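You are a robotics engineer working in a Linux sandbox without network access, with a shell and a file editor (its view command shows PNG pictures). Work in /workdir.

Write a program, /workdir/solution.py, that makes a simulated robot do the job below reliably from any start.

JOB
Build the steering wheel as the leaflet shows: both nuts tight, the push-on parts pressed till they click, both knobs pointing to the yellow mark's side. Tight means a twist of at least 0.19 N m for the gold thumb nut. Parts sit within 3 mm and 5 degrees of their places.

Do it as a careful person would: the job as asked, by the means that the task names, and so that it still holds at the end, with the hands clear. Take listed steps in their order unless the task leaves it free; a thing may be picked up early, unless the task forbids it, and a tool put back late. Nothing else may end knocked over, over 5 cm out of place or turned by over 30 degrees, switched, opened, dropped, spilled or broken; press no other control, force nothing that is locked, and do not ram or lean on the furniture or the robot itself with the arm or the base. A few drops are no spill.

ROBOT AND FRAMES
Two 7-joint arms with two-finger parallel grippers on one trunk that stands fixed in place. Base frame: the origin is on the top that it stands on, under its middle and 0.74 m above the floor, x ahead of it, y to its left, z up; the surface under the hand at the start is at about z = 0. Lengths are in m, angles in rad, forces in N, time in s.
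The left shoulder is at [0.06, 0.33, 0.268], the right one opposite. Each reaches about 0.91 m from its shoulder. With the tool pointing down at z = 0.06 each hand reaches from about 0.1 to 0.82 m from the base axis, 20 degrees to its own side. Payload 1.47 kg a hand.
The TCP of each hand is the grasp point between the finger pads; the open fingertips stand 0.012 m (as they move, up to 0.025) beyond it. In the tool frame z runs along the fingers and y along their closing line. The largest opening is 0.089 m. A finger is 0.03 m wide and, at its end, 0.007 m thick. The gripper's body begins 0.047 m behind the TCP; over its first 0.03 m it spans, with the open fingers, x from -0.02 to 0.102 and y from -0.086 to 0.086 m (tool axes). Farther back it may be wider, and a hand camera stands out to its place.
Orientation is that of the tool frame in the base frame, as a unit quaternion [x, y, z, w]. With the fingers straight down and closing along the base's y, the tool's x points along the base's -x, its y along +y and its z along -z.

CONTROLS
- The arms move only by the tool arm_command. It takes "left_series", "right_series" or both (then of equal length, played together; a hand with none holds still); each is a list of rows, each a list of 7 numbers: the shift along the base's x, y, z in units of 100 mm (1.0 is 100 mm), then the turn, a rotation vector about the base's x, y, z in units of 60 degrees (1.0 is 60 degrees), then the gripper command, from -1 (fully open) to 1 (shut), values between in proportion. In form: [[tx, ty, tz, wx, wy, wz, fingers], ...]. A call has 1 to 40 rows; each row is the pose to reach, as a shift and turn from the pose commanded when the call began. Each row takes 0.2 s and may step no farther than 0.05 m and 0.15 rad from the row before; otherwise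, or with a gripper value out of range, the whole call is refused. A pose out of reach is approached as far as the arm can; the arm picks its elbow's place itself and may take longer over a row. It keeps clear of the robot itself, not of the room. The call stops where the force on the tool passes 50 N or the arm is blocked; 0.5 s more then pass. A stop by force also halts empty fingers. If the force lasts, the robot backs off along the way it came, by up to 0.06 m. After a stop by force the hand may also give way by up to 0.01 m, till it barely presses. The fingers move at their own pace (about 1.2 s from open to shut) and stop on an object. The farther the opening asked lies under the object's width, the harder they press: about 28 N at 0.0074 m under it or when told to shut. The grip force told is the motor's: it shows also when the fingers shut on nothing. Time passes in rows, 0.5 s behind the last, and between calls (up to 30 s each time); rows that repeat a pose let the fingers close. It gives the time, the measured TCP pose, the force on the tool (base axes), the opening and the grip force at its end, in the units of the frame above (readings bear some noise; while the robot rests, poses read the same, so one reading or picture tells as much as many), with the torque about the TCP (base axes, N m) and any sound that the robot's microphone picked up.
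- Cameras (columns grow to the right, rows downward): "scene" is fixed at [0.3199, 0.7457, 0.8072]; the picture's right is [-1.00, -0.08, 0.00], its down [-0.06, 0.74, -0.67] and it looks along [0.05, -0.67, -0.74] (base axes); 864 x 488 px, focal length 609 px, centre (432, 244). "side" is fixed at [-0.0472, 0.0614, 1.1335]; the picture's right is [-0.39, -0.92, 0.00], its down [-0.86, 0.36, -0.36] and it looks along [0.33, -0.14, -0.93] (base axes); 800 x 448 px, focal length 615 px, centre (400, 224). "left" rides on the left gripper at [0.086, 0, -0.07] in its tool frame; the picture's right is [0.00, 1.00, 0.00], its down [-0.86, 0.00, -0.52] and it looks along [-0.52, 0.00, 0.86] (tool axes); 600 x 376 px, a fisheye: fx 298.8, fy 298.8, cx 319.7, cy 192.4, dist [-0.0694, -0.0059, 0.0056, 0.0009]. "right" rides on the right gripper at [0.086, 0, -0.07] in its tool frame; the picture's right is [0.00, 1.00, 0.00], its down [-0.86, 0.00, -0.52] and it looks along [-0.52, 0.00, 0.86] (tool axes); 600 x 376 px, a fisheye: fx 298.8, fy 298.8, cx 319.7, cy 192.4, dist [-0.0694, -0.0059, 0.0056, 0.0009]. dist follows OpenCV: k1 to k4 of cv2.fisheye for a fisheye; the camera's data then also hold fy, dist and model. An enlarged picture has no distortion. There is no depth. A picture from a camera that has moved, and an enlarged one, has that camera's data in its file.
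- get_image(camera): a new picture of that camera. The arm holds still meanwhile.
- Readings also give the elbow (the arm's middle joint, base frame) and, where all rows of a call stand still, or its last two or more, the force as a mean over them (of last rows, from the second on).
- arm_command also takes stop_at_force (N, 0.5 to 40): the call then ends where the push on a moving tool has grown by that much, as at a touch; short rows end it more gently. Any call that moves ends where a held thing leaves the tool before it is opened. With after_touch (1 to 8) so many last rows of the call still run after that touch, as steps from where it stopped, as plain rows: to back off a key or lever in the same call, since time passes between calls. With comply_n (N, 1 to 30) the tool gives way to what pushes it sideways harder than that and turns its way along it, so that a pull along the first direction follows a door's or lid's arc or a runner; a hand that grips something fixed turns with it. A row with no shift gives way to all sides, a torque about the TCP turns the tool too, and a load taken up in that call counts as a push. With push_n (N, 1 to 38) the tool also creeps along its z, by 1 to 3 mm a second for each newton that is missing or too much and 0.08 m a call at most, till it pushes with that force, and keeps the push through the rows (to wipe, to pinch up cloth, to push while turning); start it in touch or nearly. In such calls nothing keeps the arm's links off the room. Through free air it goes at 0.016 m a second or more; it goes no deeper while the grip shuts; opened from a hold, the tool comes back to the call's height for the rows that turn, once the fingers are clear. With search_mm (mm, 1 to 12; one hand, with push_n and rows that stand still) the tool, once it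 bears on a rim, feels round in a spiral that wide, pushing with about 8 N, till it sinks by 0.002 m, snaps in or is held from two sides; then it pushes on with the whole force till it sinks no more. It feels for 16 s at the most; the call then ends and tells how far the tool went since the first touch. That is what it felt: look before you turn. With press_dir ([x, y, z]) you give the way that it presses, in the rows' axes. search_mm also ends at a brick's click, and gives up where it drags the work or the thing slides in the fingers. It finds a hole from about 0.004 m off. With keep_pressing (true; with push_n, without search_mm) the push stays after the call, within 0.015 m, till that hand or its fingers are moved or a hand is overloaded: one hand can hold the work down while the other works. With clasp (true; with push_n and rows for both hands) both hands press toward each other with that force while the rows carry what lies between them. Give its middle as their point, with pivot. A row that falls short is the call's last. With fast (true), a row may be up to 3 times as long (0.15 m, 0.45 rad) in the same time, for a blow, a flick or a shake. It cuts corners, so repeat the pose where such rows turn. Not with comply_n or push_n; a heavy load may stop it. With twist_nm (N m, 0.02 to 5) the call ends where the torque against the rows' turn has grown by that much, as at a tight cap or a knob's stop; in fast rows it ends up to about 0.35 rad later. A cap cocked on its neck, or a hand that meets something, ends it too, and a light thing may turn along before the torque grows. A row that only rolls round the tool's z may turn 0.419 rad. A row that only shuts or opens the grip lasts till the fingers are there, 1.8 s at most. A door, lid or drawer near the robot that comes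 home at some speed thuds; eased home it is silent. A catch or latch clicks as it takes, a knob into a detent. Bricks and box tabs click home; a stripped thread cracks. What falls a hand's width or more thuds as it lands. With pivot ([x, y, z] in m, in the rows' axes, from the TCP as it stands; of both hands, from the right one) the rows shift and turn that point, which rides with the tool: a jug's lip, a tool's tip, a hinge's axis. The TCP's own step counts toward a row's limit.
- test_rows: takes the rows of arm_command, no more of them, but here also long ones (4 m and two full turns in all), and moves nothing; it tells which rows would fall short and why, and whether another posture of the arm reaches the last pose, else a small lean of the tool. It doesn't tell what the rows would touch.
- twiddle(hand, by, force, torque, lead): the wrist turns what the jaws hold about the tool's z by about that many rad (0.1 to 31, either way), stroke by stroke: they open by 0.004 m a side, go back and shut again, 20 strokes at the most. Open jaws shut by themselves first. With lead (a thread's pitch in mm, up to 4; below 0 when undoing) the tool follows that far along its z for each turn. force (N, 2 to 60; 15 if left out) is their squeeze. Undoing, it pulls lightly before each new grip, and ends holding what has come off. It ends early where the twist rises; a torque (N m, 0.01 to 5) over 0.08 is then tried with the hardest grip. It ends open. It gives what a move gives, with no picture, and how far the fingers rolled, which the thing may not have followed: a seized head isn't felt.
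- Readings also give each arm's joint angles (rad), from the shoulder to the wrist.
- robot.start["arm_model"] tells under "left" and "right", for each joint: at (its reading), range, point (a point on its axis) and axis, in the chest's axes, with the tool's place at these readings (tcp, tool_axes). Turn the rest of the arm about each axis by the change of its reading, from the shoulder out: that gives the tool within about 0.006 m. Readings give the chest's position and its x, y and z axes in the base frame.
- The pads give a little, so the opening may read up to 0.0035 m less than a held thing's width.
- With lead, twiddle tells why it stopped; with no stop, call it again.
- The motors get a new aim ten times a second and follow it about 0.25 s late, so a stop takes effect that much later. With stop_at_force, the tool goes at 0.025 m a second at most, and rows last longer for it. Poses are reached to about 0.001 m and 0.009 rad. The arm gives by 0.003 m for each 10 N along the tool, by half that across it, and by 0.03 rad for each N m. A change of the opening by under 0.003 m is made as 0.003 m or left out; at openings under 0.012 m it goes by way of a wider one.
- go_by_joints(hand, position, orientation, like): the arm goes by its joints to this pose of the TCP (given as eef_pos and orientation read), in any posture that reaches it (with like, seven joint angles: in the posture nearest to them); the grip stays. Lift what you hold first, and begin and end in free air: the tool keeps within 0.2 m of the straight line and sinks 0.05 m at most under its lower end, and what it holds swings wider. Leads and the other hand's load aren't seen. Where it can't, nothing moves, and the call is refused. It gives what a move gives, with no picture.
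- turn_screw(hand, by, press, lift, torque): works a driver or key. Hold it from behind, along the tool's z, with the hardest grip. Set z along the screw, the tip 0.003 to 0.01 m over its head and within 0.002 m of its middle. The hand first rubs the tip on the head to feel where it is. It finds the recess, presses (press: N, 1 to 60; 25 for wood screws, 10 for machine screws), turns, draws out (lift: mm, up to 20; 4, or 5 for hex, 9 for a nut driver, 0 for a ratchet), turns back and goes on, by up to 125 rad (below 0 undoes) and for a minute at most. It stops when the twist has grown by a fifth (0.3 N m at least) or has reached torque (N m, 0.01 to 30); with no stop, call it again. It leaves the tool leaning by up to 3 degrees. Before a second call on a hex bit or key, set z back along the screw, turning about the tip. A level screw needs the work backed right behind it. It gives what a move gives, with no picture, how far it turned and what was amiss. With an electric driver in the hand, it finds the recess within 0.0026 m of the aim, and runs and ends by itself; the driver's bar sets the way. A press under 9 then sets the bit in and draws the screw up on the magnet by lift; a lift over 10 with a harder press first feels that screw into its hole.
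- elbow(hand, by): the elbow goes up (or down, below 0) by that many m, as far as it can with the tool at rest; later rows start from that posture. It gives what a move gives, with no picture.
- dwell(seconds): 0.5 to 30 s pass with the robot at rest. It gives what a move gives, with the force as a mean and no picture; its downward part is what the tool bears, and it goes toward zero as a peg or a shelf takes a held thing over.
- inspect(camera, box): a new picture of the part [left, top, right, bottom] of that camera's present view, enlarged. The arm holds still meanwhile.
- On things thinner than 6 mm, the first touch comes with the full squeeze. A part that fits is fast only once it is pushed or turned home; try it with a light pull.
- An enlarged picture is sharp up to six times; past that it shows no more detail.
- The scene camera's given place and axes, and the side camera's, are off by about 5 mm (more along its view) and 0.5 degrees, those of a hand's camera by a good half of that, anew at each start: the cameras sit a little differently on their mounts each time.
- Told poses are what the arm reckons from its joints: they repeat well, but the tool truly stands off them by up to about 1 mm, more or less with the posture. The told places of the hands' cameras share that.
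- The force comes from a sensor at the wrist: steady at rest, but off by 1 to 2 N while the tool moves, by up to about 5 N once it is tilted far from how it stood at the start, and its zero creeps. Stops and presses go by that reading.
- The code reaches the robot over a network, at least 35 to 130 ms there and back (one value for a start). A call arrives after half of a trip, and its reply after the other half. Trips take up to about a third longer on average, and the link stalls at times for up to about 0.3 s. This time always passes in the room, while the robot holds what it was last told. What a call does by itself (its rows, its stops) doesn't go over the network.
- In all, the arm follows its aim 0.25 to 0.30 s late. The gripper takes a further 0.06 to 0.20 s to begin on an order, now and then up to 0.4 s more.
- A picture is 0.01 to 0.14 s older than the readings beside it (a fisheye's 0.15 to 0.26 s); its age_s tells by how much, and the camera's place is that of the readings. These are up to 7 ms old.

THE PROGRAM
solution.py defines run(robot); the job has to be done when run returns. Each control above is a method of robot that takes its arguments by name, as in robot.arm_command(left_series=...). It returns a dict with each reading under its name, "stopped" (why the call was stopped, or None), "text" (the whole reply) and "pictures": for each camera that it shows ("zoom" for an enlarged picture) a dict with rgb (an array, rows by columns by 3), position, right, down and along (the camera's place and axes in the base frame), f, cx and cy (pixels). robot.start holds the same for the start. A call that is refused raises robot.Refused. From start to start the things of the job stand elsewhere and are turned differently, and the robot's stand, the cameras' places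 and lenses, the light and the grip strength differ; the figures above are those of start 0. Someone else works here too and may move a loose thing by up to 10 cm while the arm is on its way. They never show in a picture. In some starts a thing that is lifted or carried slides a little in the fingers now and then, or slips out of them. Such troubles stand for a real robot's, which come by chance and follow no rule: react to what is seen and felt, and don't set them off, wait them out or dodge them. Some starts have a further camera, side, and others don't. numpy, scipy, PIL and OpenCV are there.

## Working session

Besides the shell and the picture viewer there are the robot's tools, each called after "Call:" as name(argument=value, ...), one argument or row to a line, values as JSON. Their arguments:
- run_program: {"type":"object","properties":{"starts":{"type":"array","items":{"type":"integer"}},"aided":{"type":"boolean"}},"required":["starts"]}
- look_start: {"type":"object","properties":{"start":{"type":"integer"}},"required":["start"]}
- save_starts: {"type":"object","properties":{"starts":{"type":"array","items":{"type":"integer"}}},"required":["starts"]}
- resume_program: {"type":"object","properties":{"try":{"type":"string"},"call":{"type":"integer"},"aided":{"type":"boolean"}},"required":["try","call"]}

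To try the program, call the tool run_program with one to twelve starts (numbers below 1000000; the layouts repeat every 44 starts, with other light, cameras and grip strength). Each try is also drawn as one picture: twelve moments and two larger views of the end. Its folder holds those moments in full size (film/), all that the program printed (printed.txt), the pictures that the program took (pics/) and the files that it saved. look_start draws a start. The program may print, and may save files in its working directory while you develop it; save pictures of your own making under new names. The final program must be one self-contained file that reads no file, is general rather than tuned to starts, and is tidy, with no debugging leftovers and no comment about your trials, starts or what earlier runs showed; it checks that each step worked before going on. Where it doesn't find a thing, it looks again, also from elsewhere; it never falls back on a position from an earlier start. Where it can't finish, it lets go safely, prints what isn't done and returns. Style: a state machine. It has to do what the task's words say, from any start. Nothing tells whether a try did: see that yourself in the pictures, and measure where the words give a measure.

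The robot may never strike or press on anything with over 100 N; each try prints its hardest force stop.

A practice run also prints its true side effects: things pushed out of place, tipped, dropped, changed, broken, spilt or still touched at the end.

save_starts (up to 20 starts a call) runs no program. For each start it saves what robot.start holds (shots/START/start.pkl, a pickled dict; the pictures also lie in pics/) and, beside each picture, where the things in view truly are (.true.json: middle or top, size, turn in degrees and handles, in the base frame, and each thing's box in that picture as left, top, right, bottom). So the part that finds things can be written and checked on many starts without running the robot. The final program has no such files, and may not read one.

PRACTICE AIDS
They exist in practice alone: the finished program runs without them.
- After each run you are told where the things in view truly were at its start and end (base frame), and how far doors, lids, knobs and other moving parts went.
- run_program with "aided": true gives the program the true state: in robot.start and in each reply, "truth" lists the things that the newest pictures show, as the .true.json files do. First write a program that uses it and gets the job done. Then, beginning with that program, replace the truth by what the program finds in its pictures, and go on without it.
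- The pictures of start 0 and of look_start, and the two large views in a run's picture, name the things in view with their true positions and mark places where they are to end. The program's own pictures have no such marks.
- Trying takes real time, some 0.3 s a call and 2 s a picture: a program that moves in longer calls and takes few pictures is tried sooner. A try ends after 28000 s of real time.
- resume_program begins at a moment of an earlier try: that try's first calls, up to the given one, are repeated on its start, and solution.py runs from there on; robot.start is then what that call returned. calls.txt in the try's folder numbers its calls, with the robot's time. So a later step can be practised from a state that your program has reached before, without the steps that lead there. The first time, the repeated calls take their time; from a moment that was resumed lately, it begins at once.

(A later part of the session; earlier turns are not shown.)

```bash
cd /workdir; cat src/60_planner.py
```

```text
# ---------------------------------------------------------------- planning

HOVER = 0.09                # a hand looks at a part from this far above its grasp
LEAD_IN = 0.026             # the last stretch of its way down
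PAD = 14.8 * MM             # half a finger's width
LEAST_ROOM = 1 * MM
PADDINGS = (4 * MM, 1 * MM, -2 * MM)        # round the gripper's body; the later ones are for tight spots
SAG = 8 * MM                # a load may slide down this far in the fingers on its way
BERTH = 0.06                # the arms keep this far from each other, and half as far from the leaflet
EASY = 5                    # a part is moved elsewhere first if mounting it from where it lies costs more
IDLE_COST = 4               # of moving a tipped part without turning it


@dataclass
class Grasp:
    """How one arm takes a part, and where it lets go of it: on its seat, or on a free spot of the table."""
    arm: Arm
    grip: np.ndarray        # the tool in the part's frame
    width: float            # of the part between the fingers
    opening: float
    goal: np.ndarray        # the tool where it lets go
    turn: float             # the part's turn on its seat; None on the table
    cost: float


def grip_pose(pinch, closing, swing, slide, depth):
    """The tool in the part's frame, swung about its closing line, with the fingertips at depth past the pinch."""
    axes = tool_axes(closing - np.pi / 2, swing)
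    return make_pose(np.array(pinch.middle) * MM + axes @ (slide, 0, depth - fingertip(pinch.width * MM)), axes)


def closings(part):
    """The headings, in the part's frame, of the closing lines that can be used on it as it lies."""
    pinch, up = part.kind.pinch, part.body.pose[2, :3]
    if pinch.closing is None and abs(up[2]) > 0.95:
        return np.arange(0, FULL, 15 * DEG)
    first = heading(up) + np.pi / 2 if pinch.closing is None else pinch.closing
    return np.array([first, first + HALF])


def fit_pad(kind, closing, swing, floors):
    """Slides and depths for swung fingers, and how deep the pinch then lies inside the pads; the best cover first.
    A floor is a direction in the part's frame in which the table will lie, with the room to leave above it."""
    pinch, axes = kind.pinch, tool_axes(closing - np.pi / 2, swing)
    middle, level = np.array(pinch.middle) * MM, tool_axes(closing - np.pi / 2)
    slides, depths = np.arange(-12, 13, 3) * MM, np.full(9, 8 * MM)
    for down, room in floors:
        lowest = ((kind.model.corners - middle) @ down).max()
        floor = middle[2] - (pinch.ledge + 2) * MM if pinch.ledge else lowest - room
        across, sideways, along = down @ axes
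        corner = slides * across + PAD * abs(across) + (pinch.width / 2 + 14) * MM * abs(sideways)
        depths = np.minimum(depths, (floor - corner) / along)
    grid = np.linspace(-MM, MM, 7)
    patch = np.array([(u * pinch.patch[0], 0, v * pinch.patch[1]) for u in grid for v in grid]) @ level.T @ axes
    inside = np.minimum(PAD - abs(patch[:, 0] - slides[:, None]), depths[:, None] - patch[:, 2])
    order = (1e-3 * abs(slides) - np.clip(inside, 0, 5 * MM).mean(1)).argsort()
    return np.c_[slides, depths, inside.max(1)][order]


def endings(kind, level, lies):
    """The tilts about the closing line at which a part that lies at this tilt may be let go, each with a cost.
    It need not be turned all the way to its next rest, for it falls onto that by itself."""
    if abs(lies) < 40 * DEG:
        return [(0, 0.0)]
    across, height = np.ptp(kind.model.corners @ level, axis=0)[::2]
    if abs(lies) < 135 * DEG:
        short = np.sign(lies) * 0.5 * np.arctan2(across, height)
        return [(0, 0.0), (0.3, short / 2), (0.7, short)]
    short = 0.5 * np.arctan2(height, across)
    return [(cost, side * (np.pi / 2 + share * short)) for side in (-1, 1)
            for cost, share in ((0, 0), (0.3, 1), (0.9, 1.6))]


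def leaning_grips(part):
    """The ways to take a part and lay it down upright, or nearer to that: the cost, the grip, the width between
    the fingers and the tool's last lean. Where it lies on other things, there are shallow grips too."""
    kind, down = part.kind, -part.body.pose[2, :3]
    rooms = np.array([2, 6, 10, 14] if part.body.raised and not kind.pinch.ledge else [2]) * MM
    for closing, room in itertools.product(closings(part), rooms):
        level = tool_axes(closing - np.pi / 2)
        lies = np.arctan2(down @ level[:, 0], down @ level[:, 2])
        for extra, ends in endings(kind, level, lies) if abs(down @ level[:, 1]) < 0.6 else ():
            floors = [(down, room), (tool_axes(closing - np.pi / 2, ends)[:, 2], -1 * MM)]
            turn = wrap(lies - ends)
            leans, choices = (np.arange(-35, 61, 5), 1) if abs(turn) > 40 * DEG else (np.arange(-30, 61, 15), None)
            for lean in leans[(leans + turn / DEG > -36) & (leans + turn / DEG < 61)] * DEG:
                for rank, (slide, depth, bite) in enumerate(fit_pad(kind, closing, lies + lean, floors)[:choices]):
                    if bite > 2.5 * MM:
                        weakness = np.interp(bite / MM, (2.5, 4.5, 7), (2.6, 0.75, 0))
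                        cost = extra + 1.2 * (rank > 0) + weakness + 30 * (room - rooms[0])
                        grip = grip_pose(kind.pinch, closing, lies + lean, slide, depth)
                        yield cost + 0.5 * max(abs(lean), abs(lean + turn)), grip, kind.pinch.width * MM, lean + turn


def moving_grips(part):
    """The same for a part that is only moved. It is taken as a box that stands upright: across any side that fits
    between the fingers, and anywhere along it. A round part may be taken askew, for it turns between the pads."""
    body, is_round = part.body, part.kind.pinch.closing is None
    along = max(body.pose[:3, :3].T[::-1], key=lambda axis: round(norm(axis[:2]), 1))
    for degrees in range(0, 180, 30 if is_round else 90):
        extra = IDLE_COST * (body.tilt > 40 * DEG) + EASY * (degrees % 90 > 0)
        frame = make_pose(body.footing, rot(Z * (heading(along) + degrees * DEG)))
        width, length, height = np.ptp(apply(inverse(frame) @ body.pose, body.model.corners), axis=0) / MM
        box = Model(block(None, 0, 0, width, length, 0, height))
        patch = (0, 0) if is_round else (min(length / 2 - 3, 12), height / 2 - 1)
        offsets = [0, *[side * run for run in np.arange(25, length / 2 - 5, 15) for side in (-1, 1)]]
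        for offset in offsets if width < 62 else ():
            boxed = replace(part.kind, model=box, pinch=Pinch((0, offset, height / 2), width, patch, (), 0))
            for cost, grip, _, lean in leaning_grips(Part(boxed, Body(box, frame))):
                yield extra + cost + 0.3 + 0.03 * abs(offset), inverse(body.pose) @ frame @ grip, width * MM, lean


def crowding(room):
    return 2 * (1 - np.clip(room / AMPLE, 0, 1)) ** 3


@dataclass
class Station:
    """A pose that a hand can come down to: its cost, the opening to come with and the joints above it."""
    cost: float
    opening: float
    joints: np.ndarray


class Planner:
    def __init__(self, world, arms):
        self.world, self.arms, self.padding = world, arms, PADDINGS[0]

    def other(self, arm):
        return self.arms[1 - self.arms.index(arm)]

    @staticmethod
    def arm_body(arm, joints, margin=0.0):
        balls = (arm.chain.balls(joints, whole=True) + (0, 0, 0, margin)) / MM
        return Body(Model(*[block(None, x, y, 2 * r, 2 * r, z - r, z + r, r) for x, y, z, r in balls]), np.eye(4))

    def parking(self, arm):
        """Where an idle arm waits: raised, and swung outward as far as the room allows."""
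        shoulder = arm.chain.shoulder
        for swing, radius in itertools.product(np.sign(shoulder[1]) * np.arange(60, -16, -15) * DEG, (0.38, 0.25)):
            pose = at_height(make_pose(shoulder + rot(Z * swing) @ X * radius, tool_axes(swing + HALF)), 0.48)
            if self.world.walls and self.world.walls.distance(pose[:3, 3]) > 0.15:
                break
        return pose

    def surroundings(self, part):
        """For each arm, all that it must keep clear of while it handles the part."""
        parked = {arm: self.arm_body(arm, arm.chain.solve(self.parking(arm)), BERTH) for arm in self.arms}
        return {arm: self.world.obstacles(part) + [parked[self.other(arm)]] for arm in self.arms}

    # Single poses

    def way_up(self, pose, height):
        """A pose on the way up from this one: first in the plane of the pads, in a tight spot along the fingers."""
        place, walls = pose[:3, 3], self.world.walls
        tight = self.world.stand.distance(place) < 0.04 or (walls and walls.distance(place) < 0.08)
        back = -pose[:3, 2] if tight else unit(Z - pose[:3, 1] * pose[2, 1])
        return moved(pose, back * min(height, LEAD_IN) + Z * max(height - LEAD_IN, 0))

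    def station(self, arm, pose, openings, obstacles):
        low = arm.chain.solve(pose)
        if low is None:
            return None
        near, rated = [body for body in obstacles if body.distance(pose[:3, 3]) < 0.25], []
        shifts = {height: (self.way_up(pose, height) - pose)[:, 3] for height in (0, LEAD_IN, 0.06, HOVER)}
        for opening in openings:
            balls = placed(hand_balls(round(opening / MM), self.padding), pose)
            room = min(AMPLE, (balls[:, 2] - balls[:, 3])[balls[:, 3] != 0].min())
            for height, body in itertools.product(shifts, near):
                if room >= LEAST_ROOM and (not height or body.model.span > 0.1):
                    room = min(room, body.clearance(balls[::3 if height else 1] + shifts[height]))
            if room >= LEAST_ROOM:
                rated.append((crowding(room) + 40 * (openings[0] - opening), opening))
            if room > 6 * MM:
                break
        high = arm.chain.solve(self.way_up(pose, HOVER), low) if rated else None
        if high is None or abs(high - low).max() > 1:
            return None
        limb = np.vstack([arm.chain.balls(low), arm.chain.balls(high)])
        room = min(body.clearance(limb) for body in obstacles if body.model.span > 0.1)
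        strain = max(0, 0.4 - min(arm.chain.leeway(low), arm.chain.leeway(high)))
        strain += max(0, max(abs(low[6]), abs(high[6])) - 2.4)
        strain += 40 * max(0, 0.28 - norm(pose[:2, 3] - self.other(arm).chain.shoulder[:2]))
        return Station(min(rated)[0] + crowding(room) + 2 * strain, min(rated)[1], high) if room >= LEAST_ROOM else None

    def pickup(self, arm, part, grip, width, obstacles):
        pose = part.body.pose @ grip
        found = self.station(arm, pose, width + np.array([16, 10, 6]) * MM, obstacles)
        if found:
            found.cost += 2.5 * sum(apart(pose, tried) < 0.03 and angle_between(pose, tried) < 25 * DEG
                                    for tried in part.failed)
        return found

    # Whole moves

    def mounting(self, part, seat, obstacles, arms):
        """The best way to take the part as it lies and set it on its seat with the tool upright, or None."""
        kind, pinch, best = part.kind, part.kind.pinch, None
        if part.body.tilt > 40 * DEG:
            return None
        slides = [0, -8 * MM, 8 * MM] if kind.fastening == 'press' else [0]
        ends = np.array([part.body.middle, self.world.wheel.middle])
        styles = [(100 * abs(slide) + 0.5 * rank + norm((ends - arm.chain.shoulder)[:, :2]).sum(), slide, tip, arm)
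                  for slide in slides for rank, tip in enumerate(pinch.tips) for arm in arms]
        for extra, slide, tip, arm in sorted(styles, key=lambda style: style[0]):
            if best and best.cost < extra + 0.6:
                break
            arrivals = {}
            for closing in closings(part):
                grip = grip_pose(pinch, closing, 0, slide, (pinch.middle[2] - tip) * MM)
                start = self.pickup(arm, part, grip, pinch.width * MM, obstacles[arm])
                turns = np.arange(0, FULL, kind.period) if kind.period else np.arange(0, FULL, 30 * DEG) - closing
                for turn in turns if start else ():
                    key, goal = round((closing + turn) / DEG) % 360, self.world.seat_pose(kind, seat, turn) @ grip
                    if key not in arrivals:
                        arrivals[key] = self.station(arm, goal, [(pinch.width + 5) * MM], obstacles[arm])
                    end = arrivals[key]
                    cost = end and extra + start.cost + end.cost + 0.1 * abs(end.joints - start.joints).max()
                    if end and (not best or cost < best.cost):
                        best = Grasp(arm, grip, pinch.width * MM, start.opening, goal, turn, cost)
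        return best

    def shifting(self, part, seat, obstacles, arms, grips, foresight):
        """A way to lay the part down elsewhere, by one of these grips, so that it can be taken better; or None.
        Foresight is the number of further moves that are checked."""
        starts = []
        for (cost, grip, width, lean), arm in itertools.product(sorted(grips, key=lambda option: option[0]), arms):
            if len(starts) > 5 and cost > min(start[0] for start in starts):
                break
            start = self.pickup(arm, part, grip, width, obstacles[arm])
            if start:
                cost += start.cost + norm(part.body.middle[:2] - arm.chain.shoulder[:2])
                starts.append((cost, arm, grip, width, start.opening, lean))
        for cost, arm, grip, width, opening, lean in sorted(starts, key=lambda start: start[0])[:8]:
            for body in self.landings(arm, part, grip, width, lean, obstacles[arm]):
                laid = Part(part.kind, self.fallen(part.kind, body))
                if not foresight or self.workable(laid, seat, obstacles, arm, foresight - 1):
                    return Grasp(arm, grip, width, opening, body.pose @ grip, None, cost)
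        return None

    def workable(self, part, seat, obstacles, arm, foresight):
        """Whether the arm could with ease mount the part as it lies or, if it is tipped, turn it."""
        if part.body.tilt < 40 * DEG:
            way = self.mounting(part, seat, obstacles, [arm])
        else:
            way = self.shifting(part, seat, obstacles, [arm], leaning_grips(part), foresight)
        return way and way.cost < (EASY if way.turn is not None else IDLE_COST)

    @staticmethod
    def fallen(kind, body):
        """The part on the table in the rest that is nearest to how it is turned."""
        up = body.pose[2, :3]
        sides = [rot(rest)[2] for rest in kind.rests]
        if kind.pinch.closing is None and norm(up[:2]) > 0.1:
            sides.append(unit(up * (1, 1, 0)))
        side = body.pose[:3, :3] @ max(sides, key=lambda side: side @ up)
        tipping = np.cross(side, Z)
        tipping *= np.arccos(np.clip(side[2], -1, 1)) / (norm(tipping) + 1e-12)
        return body.at(kind.model.resting(rot(tipping) @ body.pose[:3, :3], body.middle * (1, 1, 0)))

    def putting_back(self, arm, part):
        """A way to lay the load on the table as it is held, or None."""
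        grip, held, lean = inverse(arm.load.pose), Part(part.kind, arm.held), tool_angles(arm.pose)[1]
        body = next(self.landings(arm, held, grip, arm.gap, lean, self.surroundings(part)[arm]), None)
        return body and Grasp(arm, grip, arm.gap, arm.gap, body.pose @ grip, None, 0.0)

    def landings(self, arm, part, grip, width, lean, obstacles):
        """The part as it would stand on free spots of the table, held at this lean; the handiest first."""
        model, yaw = part.kind.model, tool_angles(part.body.pose @ grip)[0]
        points = np.pad(FLOOR[::10, ::10].reshape(-1, 2), ((0, 0), (0, 1)))
        reach = norm(points[:, :2] - arm.chain.shoulder[:2])
        points = points[(reach > 0.27) & (reach < 0.56) & self.world.on_table(points, 0.07 + model.span)]
        room = np.min([body.distance(points + Z * 0.01) for body in obstacles], 0) - model.span
        costs = np.where(room > 0.02, norm(points - part.body.middle) + 6 * np.maximum(0.08 - room, 0), np.inf)
        for _ in range(6):
            if costs.min(initial=np.inf) == np.inf:
                return
            spot, choices = points[costs.argmin()], []
            costs[norm(points - spot) < 0.06] = np.inf
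            for turn in np.arange(-HALF, HALF, 30 * DEG):
                body = Body(model, model.resting(tool_axes(yaw + turn, lean) @ grip[:3, :3].T, spot))
                found = self.station(arm, body.pose @ grip, [width + 12 * MM], obstacles)
                if found:
                    choices.append((found.cost + 0.15 * abs(turn), body))
            yield from (body for _, body in sorted(choices, key=lambda choice: choice[0])[:3])

    def best(self, part, seat):
        """The best next move for the part, with as much padding as there is room for; or None."""
        for padding in PADDINGS:
            self.padding = padding
            way = self.next_move(part, seat)
            if way:
                return way
        return None

    def next_move(self, part, seat):
        obstacles = self.surroundings(part)
        direct = self.mounting(part, seat, obstacles, self.arms)
        if direct and (direct.cost < EASY or self.world.at_seat(part, seat)):
            return direct
        grips, foresight = [*leaning_grips(part), *moving_grips(part)], int(not part.body.raised)
        return (self.shifting(part, seat, obstacles, self.arms, grips, foresight) or direct
                or self.shifting(part, seat, obstacles, self.arms, grips, 0))

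    # Ways through the air

    def in_transit(self, arm, part, berth):
        """The hand and its load as balls in the tool frame, and all that they must keep clear of."""
        balls, idle = hand_balls(round(arm.gap / MM), PADDINGS[0])[::3], self.other(arm)
        if arm.load:
            skin = apply(arm.load.pose, arm.load.model.skin)
            skin = np.pad(skin[::1 + len(skin) // 300], ((0, 0), (0, 1)))
            balls = np.vstack([balls, skin, skin + (0, 0, SAG, 0)])
        obstacles = self.world.obstacles(part) + [self.arm_body(idle, idle.joints, berth)]
        return balls, obstacles + ([self.world.leaflet.padded(berth / 2)] if self.world.leaflet else [])

    @staticmethod
    def is_free(arm, joints, margin, balls, obstacles, lift=0.0):
        tool = arm.chain.frames(joints)[0]
        hand, limb = placed(balls, tool) + (0, 0, lift, 0), arm.chain.balls(joints) + (0, 0, lift, 0)
        return hand[:, 2].min() > 0.01 + margin and all(
            body.clearance(hand) > margin and (body.model.span < 0.1 or body.clearance(limb) > 0)
            for body in obstacles if body.model.span > 0.1 or norm(body.middle - tool[:3, 3]) < 0.3)

    def has_room(self, arm, pose):
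        """Whether the empty hand can hover at this pose."""
        joints = arm.chain.solve(pose)
        return joints is not None and self.is_free(arm, joints, 10 * MM, *self.in_transit(arm, None, BERTH / 2))

    @staticmethod
    def sweep(first, last):
        """The postures between two by which to check the way, each with the room to keep: less near the ends."""
        count = int(abs((last - first) * (2, 2, 1, 2, 1, 1, 1)).max() / 0.1) + 2
        return [(first + (last - first) * step / count, min(3 * step - 2, 3 * (count - step) - 2, 10) * MM)
                for step in range(1, count)]

    @staticmethod
    def drawn_in(arm, pose):
        """A pose on the way to or from this one, at an easy reach and with the tool upright."""
        outward = (pose[:3, 3] - arm.chain.shoulder) * (1, 1, 0)
        yaw = heading(outward) + HALF + np.clip(wrap(tool_angles(pose)[0] - heading(outward) - HALF), -2.4, 2.4)
        return at_height(make_pose(arm.chain.shoulder + 0.24 * unit(outward), tool_axes(yaw)), max(pose[2, 3], 0.16))

    def travel(self, arm, goal, part=None):
        """Takes the hand through the air to the goal, and tells whether there was a way."""
        if norm((arm.aim - goal)[:3, 3]) < 0.01 and angle_between(arm.aim, goal) < 10 * DEG:
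            arm.move(goal)
            return True
        for first, postures in itertools.islice(self.routes(arm, goal, part), 6):
            try:
                arm.move(first, CAREFUL)
                for joints in postures:
                    arm.swing(joints)
            except arm.robot.Refused:
                continue
            arm.move(goal, CAREFUL)
            return True
        return False

    def routes(self, arm, goal, part):
        """Ways from the arm's place to over the goal: a pose to rise to, and the postures to swing through.
        In the last resort a leaning hand draws back as it rises."""
        for back, berth, detours in itertools.product((0, 0.08), (BERTH, 0), ((), (0,), (1,), (0, 1))):
            balls, obstacles = self.in_transit(arm, part, berth)
            for height in (0.08, 0.14, 0.19, 0.26, 0.36):
                ends = [at_height(moved(pose, -back * pose[:3, 2]), max(pose[2, 3], height))
                        for pose in (arm.aim, goal)]
                stops = [self.drawn_in(arm, ends[end]) for end in detours] + [ends[1]]
                joints = [arm.joints if np.allclose(ends[0], arm.aim) else arm.chain.solve(ends[0], arm.joints)]
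                joints += [arm.chain.solve(pose) for pose in stops]
                legs = list(zip(joints, joints[1:]))
                if all(posture is not None for posture in joints) and all(
                        self.is_free(arm, *step, balls, obstacles) for leg in legs for step in self.sweep(*leg)):
                    yield ends[0], [posture for leg in legs for posture in self.stages(arm, *leg)]

    def stages(self, arm, first, last):
        """The postures at which a swing has to stop, so that the tool keeps near to a straight line between them."""
        places = np.array([arm.chain.frames(joints)[0][:3, 3] for joints in np.linspace(first, last, 7)])
        stray = norm(places - np.linspace(places[0], places[-1], 7)).max()
        if stray < 0.12 and places[:, 2].min() > places[[0, -1], 2].min() - 0.03:
            return [last]
        return self.stages(arm, first, (first + last) / 2) + self.stages(arm, (first + last) / 2, last)

    def low_route(self, arm, goal, part):
        """Poses that carry a load to the goal no higher than is needed; None where it takes a swing of the joints."""
        balls, obstacles = self.in_transit(arm, part, BERTH / 2)
        ends = [arm.chain.solve(arm.aim, arm.joints), arm.chain.solve(goal)]
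        if ends[0] is None or ends[1] is None:
            return None
        poses, heights = [arm.aim], [0]
        for joints, margin in self.sweep(*ends):
            poses.append(arm.chain.frames(joints)[0])
            free = (z for z in np.arange(min(arm.aim[2, 3], goal[2, 3]), 0.2, 0.012)
                    if self.is_free(arm, joints, margin, balls, obstacles, z - poses[-1][2, 3]))
            heights.append(next(free, None))
            if heights[-1] is None:
                return None
        poses, heights = poses + [goal], np.array(heights + [0])
        heights = np.max([heights, np.roll(heights, 1), np.roll(heights, -1)], 0)
        heights[[0, -1]] = np.maximum(heights[[0, -1]], (arm.aim[2, 3], goal[2, 3]))
        runs = np.cumsum([0] + [apart(*pair) + 0.03 * angle_between(*pair) for pair in zip(poses, poses[1:])])
        heights = (heights - 1.5 * abs(runs[:, None] - runs)).max(1)
        return [at_height(pose, height) for pose, height in zip(poses, heights)] + [goal]
```

```bash
cd /workdir; cat src/70_job.py src/28_kinds.py
```

```text
# ---------------------------------------------------------------- the job

MOST_TRIES = 30             # rounds of planning for one part
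OVER_RIM = 12 * MM          # a part is lined up this far above its seat's rim
NUT_TORQUE = 0.25
NUT_RUN = 22                # a nut that is tight after fewer rad than this has jammed on its way


class State(enum.Enum):
    SURVEY, CHOOSE, FIND, PLAN, APPROACH, GRASP, SET_DOWN, CARRY, ALIGN, INSERT, FASTEN, CHECK, PRESS, TURN = range(14)
    DROPPED, BLOCKED, FINISH, DONE = range(14, 18)


class Job:
    """Each state is a method of the same name that returns the next state."""

    def __init__(self, robot):
        readings = dict(robot.start)
        self.robot, self.world = robot, World()
        self.arms = [Arm(robot, readings, side) for side in ('left', 'right')]
        self.planner = Planner(self.world, self.arms)
        self.scout = Scout(self.world, self.planner)
        self.arm, self.part, self.seat, self.way = self.arms[0], None, None, None
        self.visits = collections.Counter()         # of each state, for the present part
        self.last_seen, self.felt_home, self.skew, self.rolled = None, False, 0.0, 0.0

    def run(self):
        state = State.SURVEY
        while state is not State.DONE:
            self.visits[state] += 1
            try:
                state = getattr(self, state.name.lower())()
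            except Dropped:
                state = State.DROPPED
            except (Blocked, self.robot.Refused):
                state = State.BLOCKED
            except Exception as error:
                print(f'The step {state.name} failed: {error!r}')
                state = State.DONE if state is State.FINISH else State.BLOCKED

    @property
    def kind(self):
        return self.part.kind

    # Finding

    def survey(self):
        world, scout = self.world, self.scout
        for arm in self.arms:
            arm.calibrate()
        ahead = np.exp(-(norm(SPOTS - X * 0.35) / 0.3) ** 2)
        if not scout.search(lambda: world.wheel, ahead, 20, self.arms):
            return State.FINISH
        scout.start_over()
        scout.search(scout.knows_all, np.ones(len(SPOTS)), 16, self.arms)
        return State.CHOOSE if scout.search(scout.knows_room, np.ones(len(SPOTS)), 16) else State.FINISH

    def choose(self):
        """Takes up the leaflet's next step, with the part that lies nearest to a free seat of its kind."""
        world = self.world
        kind = next((part.kind for part in world.parts if not part.seat), None)
        if kind is None:
            return State.FINISH
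        parts = [part for part in world.parts if part.kind is kind]
        free = set(kind.seats) - {part.seat for part in parts}
        pairs = [(part, seat) for part in parts if not part.seat for seat in free]
        self.part, self.seat = min(pairs, key=lambda pair: apart(pair[0].body.pose, world.seat_pose(kind, pair[1]))
                                   if pair[0].body else np.inf)
        self.visits.clear()
        self.scout.start_over()
        self.last_seen, self.felt_home = None, False
        return State.PLAN if self.part.body else State.FIND

    def find(self):
        """Looks for the part, or for another of its kind that isn't known yet."""
        world, self.part.body = self.world, None
        spare = [part for part in world.missing(self.kind) if part is not self.part]
        if self.scout.seek(self.kind, lambda: len(world.missing(self.kind)) <= len(spare), self.arm, self.last_seen):
            self.part = self.part if self.part.body else spare[0]
            return State.PLAN
        if not self.scout.ghosts or self.visits[State.FIND] > MOST_TRIES / 2:
            return State.FINISH
        self.scout.start_over()
        return State.FIND

    def lose(self):
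        """Gives up the belief in where the part lies."""
        body, self.part.body = self.part.body, None
        self.last_seen = body.middle
        self.scout.ghosts += [body.middle] * bool(body.raised)
        return State.FIND

    def look_closely(self, reach):
        """Finds the part again within reach of where it is believed to lie, and tells whether it is there."""
        kind, believed = self.kind, self.part.body
        view = self.arm.zoom(believed.middle, kind.model.span + reach)
        match = recognise(view, kind, believed.footing, reach, self.world.bodies(self.part), believed)
        there = self.scout.credible(view, kind, match, 0.45, 0.3)
        self.part.body = turned_like(kind, match.body, believed) if there else believed
        return there

    # Picking

    def plan(self):
        if self.visits[State.PLAN] > MOST_TRIES:
            return State.FINISH
        self.way = self.planner.best(self.part, self.seat)
        if not self.way:
            return self.lose() if self.visits[State.FIND] < 8 else State.FINISH
        self.arm = self.way.arm
        return State.APPROACH

    def approach(self):
        """Comes down over the part in two stages and looks from each; if it isn't as thought, plans anew."""
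        arm, way, planner = self.arm, self.way, self.planner
        idle, planned = planner.other(arm), self.part.body.pose @ way.grip
        if not (planner.travel(idle, planner.parking(idle)) and planner.travel(arm, planner.way_up(planned, HOVER))):
            raise Blocked
        for height, least_opening, reach in ((HOVER, 0.05, 0.02), (0.035, 0, 0.008)):
            arm.grip(max(way.opening, least_opening))
            arm.move(planner.way_up(self.part.body.pose @ way.grip, height), CAREFUL)
            if not self.look_closely(reach):
                return self.lose()
            pose = self.part.body.pose @ way.grip
            station = planner.pickup(arm, self.part, way.grip, way.width, self.world.obstacles(self.part))
            if not station or norm((pose - planned)[:3, 3]) > 0.015 or angle_between(pose, planned) > 12 * DEG:
                return State.PLAN
            way.opening = station.opening
        arm.grip(way.opening)
        return State.GRASP

    def grasp(self):
        """Comes down on the part and shuts the fingers. A nut that has caught on its stud already isn't lifted."""
        arm, way_up, pose = self.arm, self.planner.way_up, self.part.body.pose @ self.way.grip
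        if not arm.reaches([way_up(pose, LEAD_IN), pose]):
            raise Blocked
        arm.move(way_up(pose, LEAD_IN), GENTLE)
        if arm.touch(pose, 5, 4 * MM):
            arm.move(way_up(arm.aim, 1.5 * MM))
            if norm((arm.aim - pose)[:3, 3]) > 5 * MM:
                raise Blocked
        arm.grip(0)
        if abs(arm.gap - self.way.width) > 3.5 * MM:
            arm.grip(self.way.opening)
            raise Blocked
        on_stud = self.kind.fastening == 'screw' and self.world.at_seat(self.part, self.seat)
        arm.load, self.part.body = Body(self.kind.model, inverse(self.way.grip)), None
        if on_stud and arm.tug():
            return State.FASTEN
        self.visits[State.INSERT], self.rolled = 0, 0.0
        arm.move(way_up(arm.aim, LEAD_IN), GENTLE)
        return State.SET_DOWN if self.way.turn is None else State.CARRY

    def bring(self, goal):
        """Takes the load to the goal, low over the table where that can be done."""
        poses = self.planner.low_route(self.arm, goal, self.part)
        if poses and self.arm.reaches(poses[::-max(len(poses) // 8, 1)][::-1]):
            self.arm.follow(poses, CAREFUL)
        elif not self.planner.travel(self.arm, goal, self.part):
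            raise Blocked

    def set_down(self):
        """Lays the part on a free spot of the table and looks how it has come to rest."""
        arm = self.arm
        self.bring(moved(self.way.goal, Z * 0.02))
        arm.touch(moved(self.way.goal, Z * -0.004), 3, 3 * MM)
        self.part.body = self.planner.fallen(self.kind, arm.held)
        arm.release(12 * MM)
        arm.rise(HOVER)
        arm.grip(max(arm.opening, 0.05))
        return State.PLAN if self.look_closely(0.025) else self.lose()

    # Mounting

    @property
    def seated(self):
        return Body(self.kind.model, self.world.seat_pose(self.kind, self.seat, self.way.turn or 0.0))

    def goal(self, height=0.0):
        """The tool's pose with the load this far above its seat."""
        return moved(self.seated.pose @ inverse(self.arm.load.pose), Z * height)

    def height_left(self):
        return self.arm.pose[2, 3] - self.goal()[2, 3]

    def over_rim(self):
        return self.goal((self.kind.rim - self.kind.foot) * MM + OVER_RIM)

    def carry(self):
        self.bring(self.over_rim())
        return State.ALIGN

    def look_at_seat(self, hider):
        """A picture of the seat, by which the wheel's place is set right. The hider covers some of it."""
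        world = self.world
        view = self.arm.zoom(self.seated.pose[:3, 3], self.kind.model.span + 0.05)
        carrier, inside = world.carrier(self.kind)
        match = pinpoint(view, carrier, [*inside, hider])
        if match.holds(0.45 if apart(match.body.pose, carrier.pose) < 6 * MM else 0.6, 0.08):
            world.place_wheel(match.body.pose)
            view.eye = view.eye - Z * (match.body.middle - carrier.middle)[2]
        return view

    def align(self):
        """Measures the part in the fingers and its seat in one picture, and moves until they are in line."""
        arm = self.arm
        for _ in range(4):
            view = self.look_at_seat(arm.held)
            match = in_fingers(view, arm.held, arm.pose[:3, :3])
            if match.holds(0.35, 0.15):
                held = pointing(view, match.body) if self.kind.pointer else match.body
                arm.load = held.at(inverse(arm.pose) @ held.pose)
            elif self.visits[State.BLOCKED] < 2:
                raise Blocked
            corners = apply(arm.load.pose, self.kind.model.corners)
            error = norm((apply(self.over_rim(), corners) - apply(arm.pose, corners))[:, :2]).max()
            arm.move(self.over_rim(), GENTLE)
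            if error < 2.5 * MM:
                break
        return State.INSERT

    def insert(self):
        """Lowers the part until it bears, and feels for the hole if it stands on the rim.
        A nut that gave no sign, or sank as low as beside its stud, counts only if its thread has caught."""
        arm, fastening = self.arm, self.kind.fastening
        arm.sounds.clear()
        arm.touch(self.goal(-6 * MM))
        if fastening != 'screw' and self.height_left() < 2.6 * MM:
            return State.FASTEN
        found = arm.push(6, search_mm=3)['stopped']
        if fastening == 'screw' and not (found and self.height_left() > 1.5 * MM):
            found = arm.tug()
        elif fastening == 'press':
            found = found or self.height_left() < 3.5 * MM
        elif fastening == 'lay' and found:
            arm.touch(self.goal(-6 * MM))
        if found and self.height_left() < (3 if fastening == 'lay' else 7) * MM:
            return State.FASTEN
        arm.withdraw(self.over_rim()[2, 3] - arm.pose[2, 3])
        if self.visits[State.INSERT] > 2:
            raise Blocked
        return State.ALIGN

    def fasten(self):
        """Screws a nut tight, and lets go. A push-on part is pressed only when it has been seen to stand right."""
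        self.felt_home = self.screw() if self.kind.fastening == 'screw' else self.kind.fastening == 'lay'
        self.let_go()
        return State.CHECK

    def let_go(self):
        self.arm.load = None
        self.arm.grip(max(self.arm.opening, self.way.width + 5 * MM))
        self.arm.withdraw(0.04)

    def screw(self):
        """Runs the nut down its stud and tells whether it got tight at the foot. One that has jammed is undone."""
        arm = self.arm
        for _ in range(4):
            reply = arm.twiddle(by=31, force=15, torque=NUT_TORQUE, lead=1.0)
            self.rolled += abs(reply['fingers rolled'])
            if 'rose to the torque' in reply['text']:
                if self.rolled >= NUT_RUN:
                    return True
                arm.twiddle(by=-self.rolled - 3, force=40, torque=2 * NUT_TORQUE, lead=-1.0)
                self.rolled = 0.0
                break
            if arm.gap < self.way.width or self.rolled > 2 * NUT_RUN:
                break
        return False

    def check(self):
        """Looks how the part sits. It is pressed or turned if need be, and taken again if it is off its seat."""
        kind, visits = self.kind, self.visits
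        self.arm.grip(max(self.arm.opening, 0.05))
        view = self.look_at_seat(self.seated)
        match = settle(view, self.seated, 5 * MM, 20 * DEG * (kind.period > 0), [], doubts(4, 3, 2, 6))
        body = pointing(view, match.body) if kind.pointer else match.body
        offset, self.last_seen = body.middle - self.seated.middle, body.middle
        self.skew = wrap(heading(body.pose[:3, 0]) - heading(self.seated.pose[:3, 0])) * kind.pointer
        slack, tilt = (3.5 * MM, 2.5 * DEG) if kind.fastening == 'lay' else (4.5 * MM, 7 * DEG)
        in_line = match.holds(0.45, 0.3) and norm(offset[:2]) < slack and body.tilt < tilt
        clicked = 'snap' in self.arm.sounds
        crooked = clicked and abs(self.skew) > 4 * DEG and visits[State.FASTEN] < 3
        if self.felt_home and not crooked and (in_line or kind.fastening != 'lay' or visits[State.CHECK] > 2):
            self.part.seat = self.seat
            return State.CHOOSE
        if in_line and not crooked and kind.fastening == 'press' and visits[State.PRESS] < visits[State.FASTEN]:
            return State.TURN if abs(self.skew) > 1.8 * DEG and not clicked and visits[State.TURN] < 5 else State.PRESS
        self.part.body, self.felt_home = body if match.holds() else None, False
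        return State.PLAN if self.part.body else State.FIND

    def press(self):
        """Presses the part with the tips of the shut fingers, ever harder until it clicks."""
        arm = self.arm
        top = self.seated.pose[:3, 3] + Z * (self.kind.model.high[2] + fingertip(0))
        top = make_pose(top, tool_axes(tool_angles(arm.aim)[0]))
        arm.grip(0)
        arm.move(moved(top, Z * 0.012), GENTLE)
        arm.touch(moved(top, Z * -0.004))
        for force in (20, 30, 38):
            if 'snap' not in arm.sounds:
                arm.push(force, slant=0.35)
        if 'snap' not in arm.sounds:
            arm.shove(-2.5 * MM, 3)
        self.felt_home = 'snap' in arm.sounds
        arm.withdraw(0.03)
        return State.CHECK

    def turn(self):
        """Takes a knob by its sides again and turns it by what its pointer is off; once it has clicked it is fast."""
        arm, pose = self.arm, self.seated.pose @ self.way.grip
        arm.grip(self.way.width + 6 * MM)
        arm.move(moved(pose, Z * 0.022), GENTLE)
        if not arm.touch(moved(pose, Z * 2 * MM), 5, 4 * MM):
            arm.grip(0)
            arm.follow([moved(arm.aim, turn=Z * -self.skew, pivot=self.seated.middle)], twist_nm=0.1)
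        self.let_go()
        return State.CHECK

    # Mishaps and the end

    def dropped(self):
        arm = self.arm
        self.last_seen, arm.load = arm.held.middle, None
        arm.grip(0.05)
        return State.FIND

    def blocked(self):
        """Draws back. A load is put down again, and a grasp that has failed isn't preferred next time."""
        arm = self.arm
        if self.visits[State.BLOCKED] > MOST_TRIES or not self.part:
            return State.FINISH
        rise = max(np.clip(arm.aim[2, 3] + 0.03, 0.11, 0.16) - arm.aim[2, 3], 0)
        way_up = [self.planner.way_up(arm.aim, height) for height in (min(rise, LEAD_IN), rise)]
        arm.follow(way_up, CAREFUL, stop_at_force=20)
        if arm.load:
            self.way = self.planner.putting_back(arm, self.part)
            return State.SET_DOWN if self.way else State.FINISH
        if not self.part.body:
            return State.CHECK if self.felt_home else State.FIND
        self.part.failed += [self.part.body.pose @ self.way.grip] if self.way else []
        return State.PLAN

    def finish(self):
        for arm in self.arms:
            try:
                if arm.load:
                    arm.touch(at_height(arm.aim, 0), 3, 5 * MM)
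                    arm.release()
                    arm.rise(0.05)
                self.planner.travel(arm, self.planner.parking(arm))
            except (Dropped, Blocked, self.robot.Refused):
                arm.load = None
        undone = [part.kind.name for part in self.world.parts if not part.seat]
        print('Not mounted: ' + ', '.join(undone) if undone else 'The steering wheel is built.')
        return State.DONE


def run(robot):
    Job(robot).run()
# ---------------------------------------------------------------- the parts and the leaflet's steps

@dataclass(frozen=True)
class Pinch:
    """The feature that the fingers take, in mm and in the part's own frame."""
    middle: tuple
    width: float
    patch: tuple                # how far its faces reach from the middle: along the pads, and upward
    tips: tuple                 # heights for the fingertips while the part is set in, the best first
    closing: float = None       # the heading of the closing line; None on a round part
    ledge: float = 0.0          # the fingers stay this far above the part's foot


@dataclass(frozen=True, eq=False)
class Kind:
    name: str
    model: Model
    tint: tuple                 # brightness, red and blue against the table, as logarithms
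    blob: float                 # about half its breadth in mm
    rests: tuple                # the turns from upright that it can lie in
    period: float               # the turn after which it fits its seat again; 0 for any
    pinch: Pinch
    seats: tuple                # its places on the wheel in mm
    foot: float                 # the height of its foot in mm when it is home,
    rim: float                  # and when it stands on its seat's rim instead
    fastening: str
    pointer: bool = False       # whether it is round, and only a stripe tells how it is turned


UPRIGHT = (np.zeros(3),)
ROUND_RESTS = (*UPRIGHT, X * np.pi / 2, X * np.pi)
BOX_RESTS = (*ROUND_RESTS, X * -np.pi / 2)
FULL, HALF = 2 * np.pi, np.pi


def cap_kind(colour, tint, seat):
    return Kind(f'{colour} cap', cap_model(colour), tint, 10, ROUND_RESTS, 0,
                Pinch((0, 0, 6), 19, (0, 5.5), (3.5, 5.5)), (seat,), 71, 77, 'press')


def knob_kind(colour, tint, seat):
    return Kind(f'{colour} knob', knob_model(colour), tint, 11, ROUND_RESTS, FULL,
                Pinch((0, 0, 8), 20, (0, 7.5), (4.5, 7)), (seat,), 71, 77, 'press', pointer=True)


KINDS = [
    Kind('circuit board', BOARD, (-0.71, -0.39, -0.37), 50, UPRIGHT, FULL,
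         Pinch((0, 4, 7), 11.9, (17, 4.5), (3.5,), np.pi / 2, 2), ((0, 0),), 50, 75, 'lay'),
    Kind('light bar', BAR, (-0.19, 0.18, 0.04), 12, BOX_RESTS, HALF,
         Pinch((0, 0, 10), 56, (5, 9.5), (7, 10, 13.5), 0), ((0, 44),), 52, 60, 'press'),
    Kind('display', DISPLAY, (-0.5, 0.12, -0.05), 24, (*BOX_RESTS, Y * np.pi / 2, Y * -np.pi / 2), FULL,
         Pinch((0, 0, 10), 58, (20, 9.5), (7, 10, 12.5), 0), ((0, 12),), 52, 62, 'press'),
    Kind('face plate', FACE, (-0.1, 0.14, 0.01), 56, UPRIGHT, FULL,
         Pinch((0, -33, 9), 26, (0, 5.5), (4.5, 7.5), np.pi / 2, 3), ((0, 0),), 66, 75, 'lay'),
    Kind('thumb nut', NUT, (-0.3, 0.38, -0.73), 12, ROUND_RESTS, 0,
         Pinch((0, 0, 9.5), 23.2, (0, 4.5), (7.5,)), tuple(STUDS), 69, 75, 'screw'),
    knob_kind('orange', (-0.22, 0.66, -0.5), (-35, -33)),
    knob_kind('purple', (-0.27, 0.46, 0.54), (35, -33)),
    cap_kind('red', (-0.55, 1.19, -0.04), (-58, 36)),
    cap_kind('yellow', (0.0, 0.33, -0.95), (-58, 0)),
    cap_kind('green', (-0.48, -0.32, -0.42), (58, 36)),
    cap_kind('blue', (-0.4, -0.18, 0.49), (58, 0)),
    Kind('hand grip', GRIP, (-0.79, 1.18, -0.03), 18, (*UPRIGHT, Y * np.pi / 2, Y * np.pi), HALF,
         Pinch((0, 0, 9), 28.5, (45, 7), (4, 7), 0), ((-118, 0), (118, 0)), 46, 54, 'press'),
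]
BOARD_KIND, FACE_KIND = KINDS[0], KINDS[3]
```

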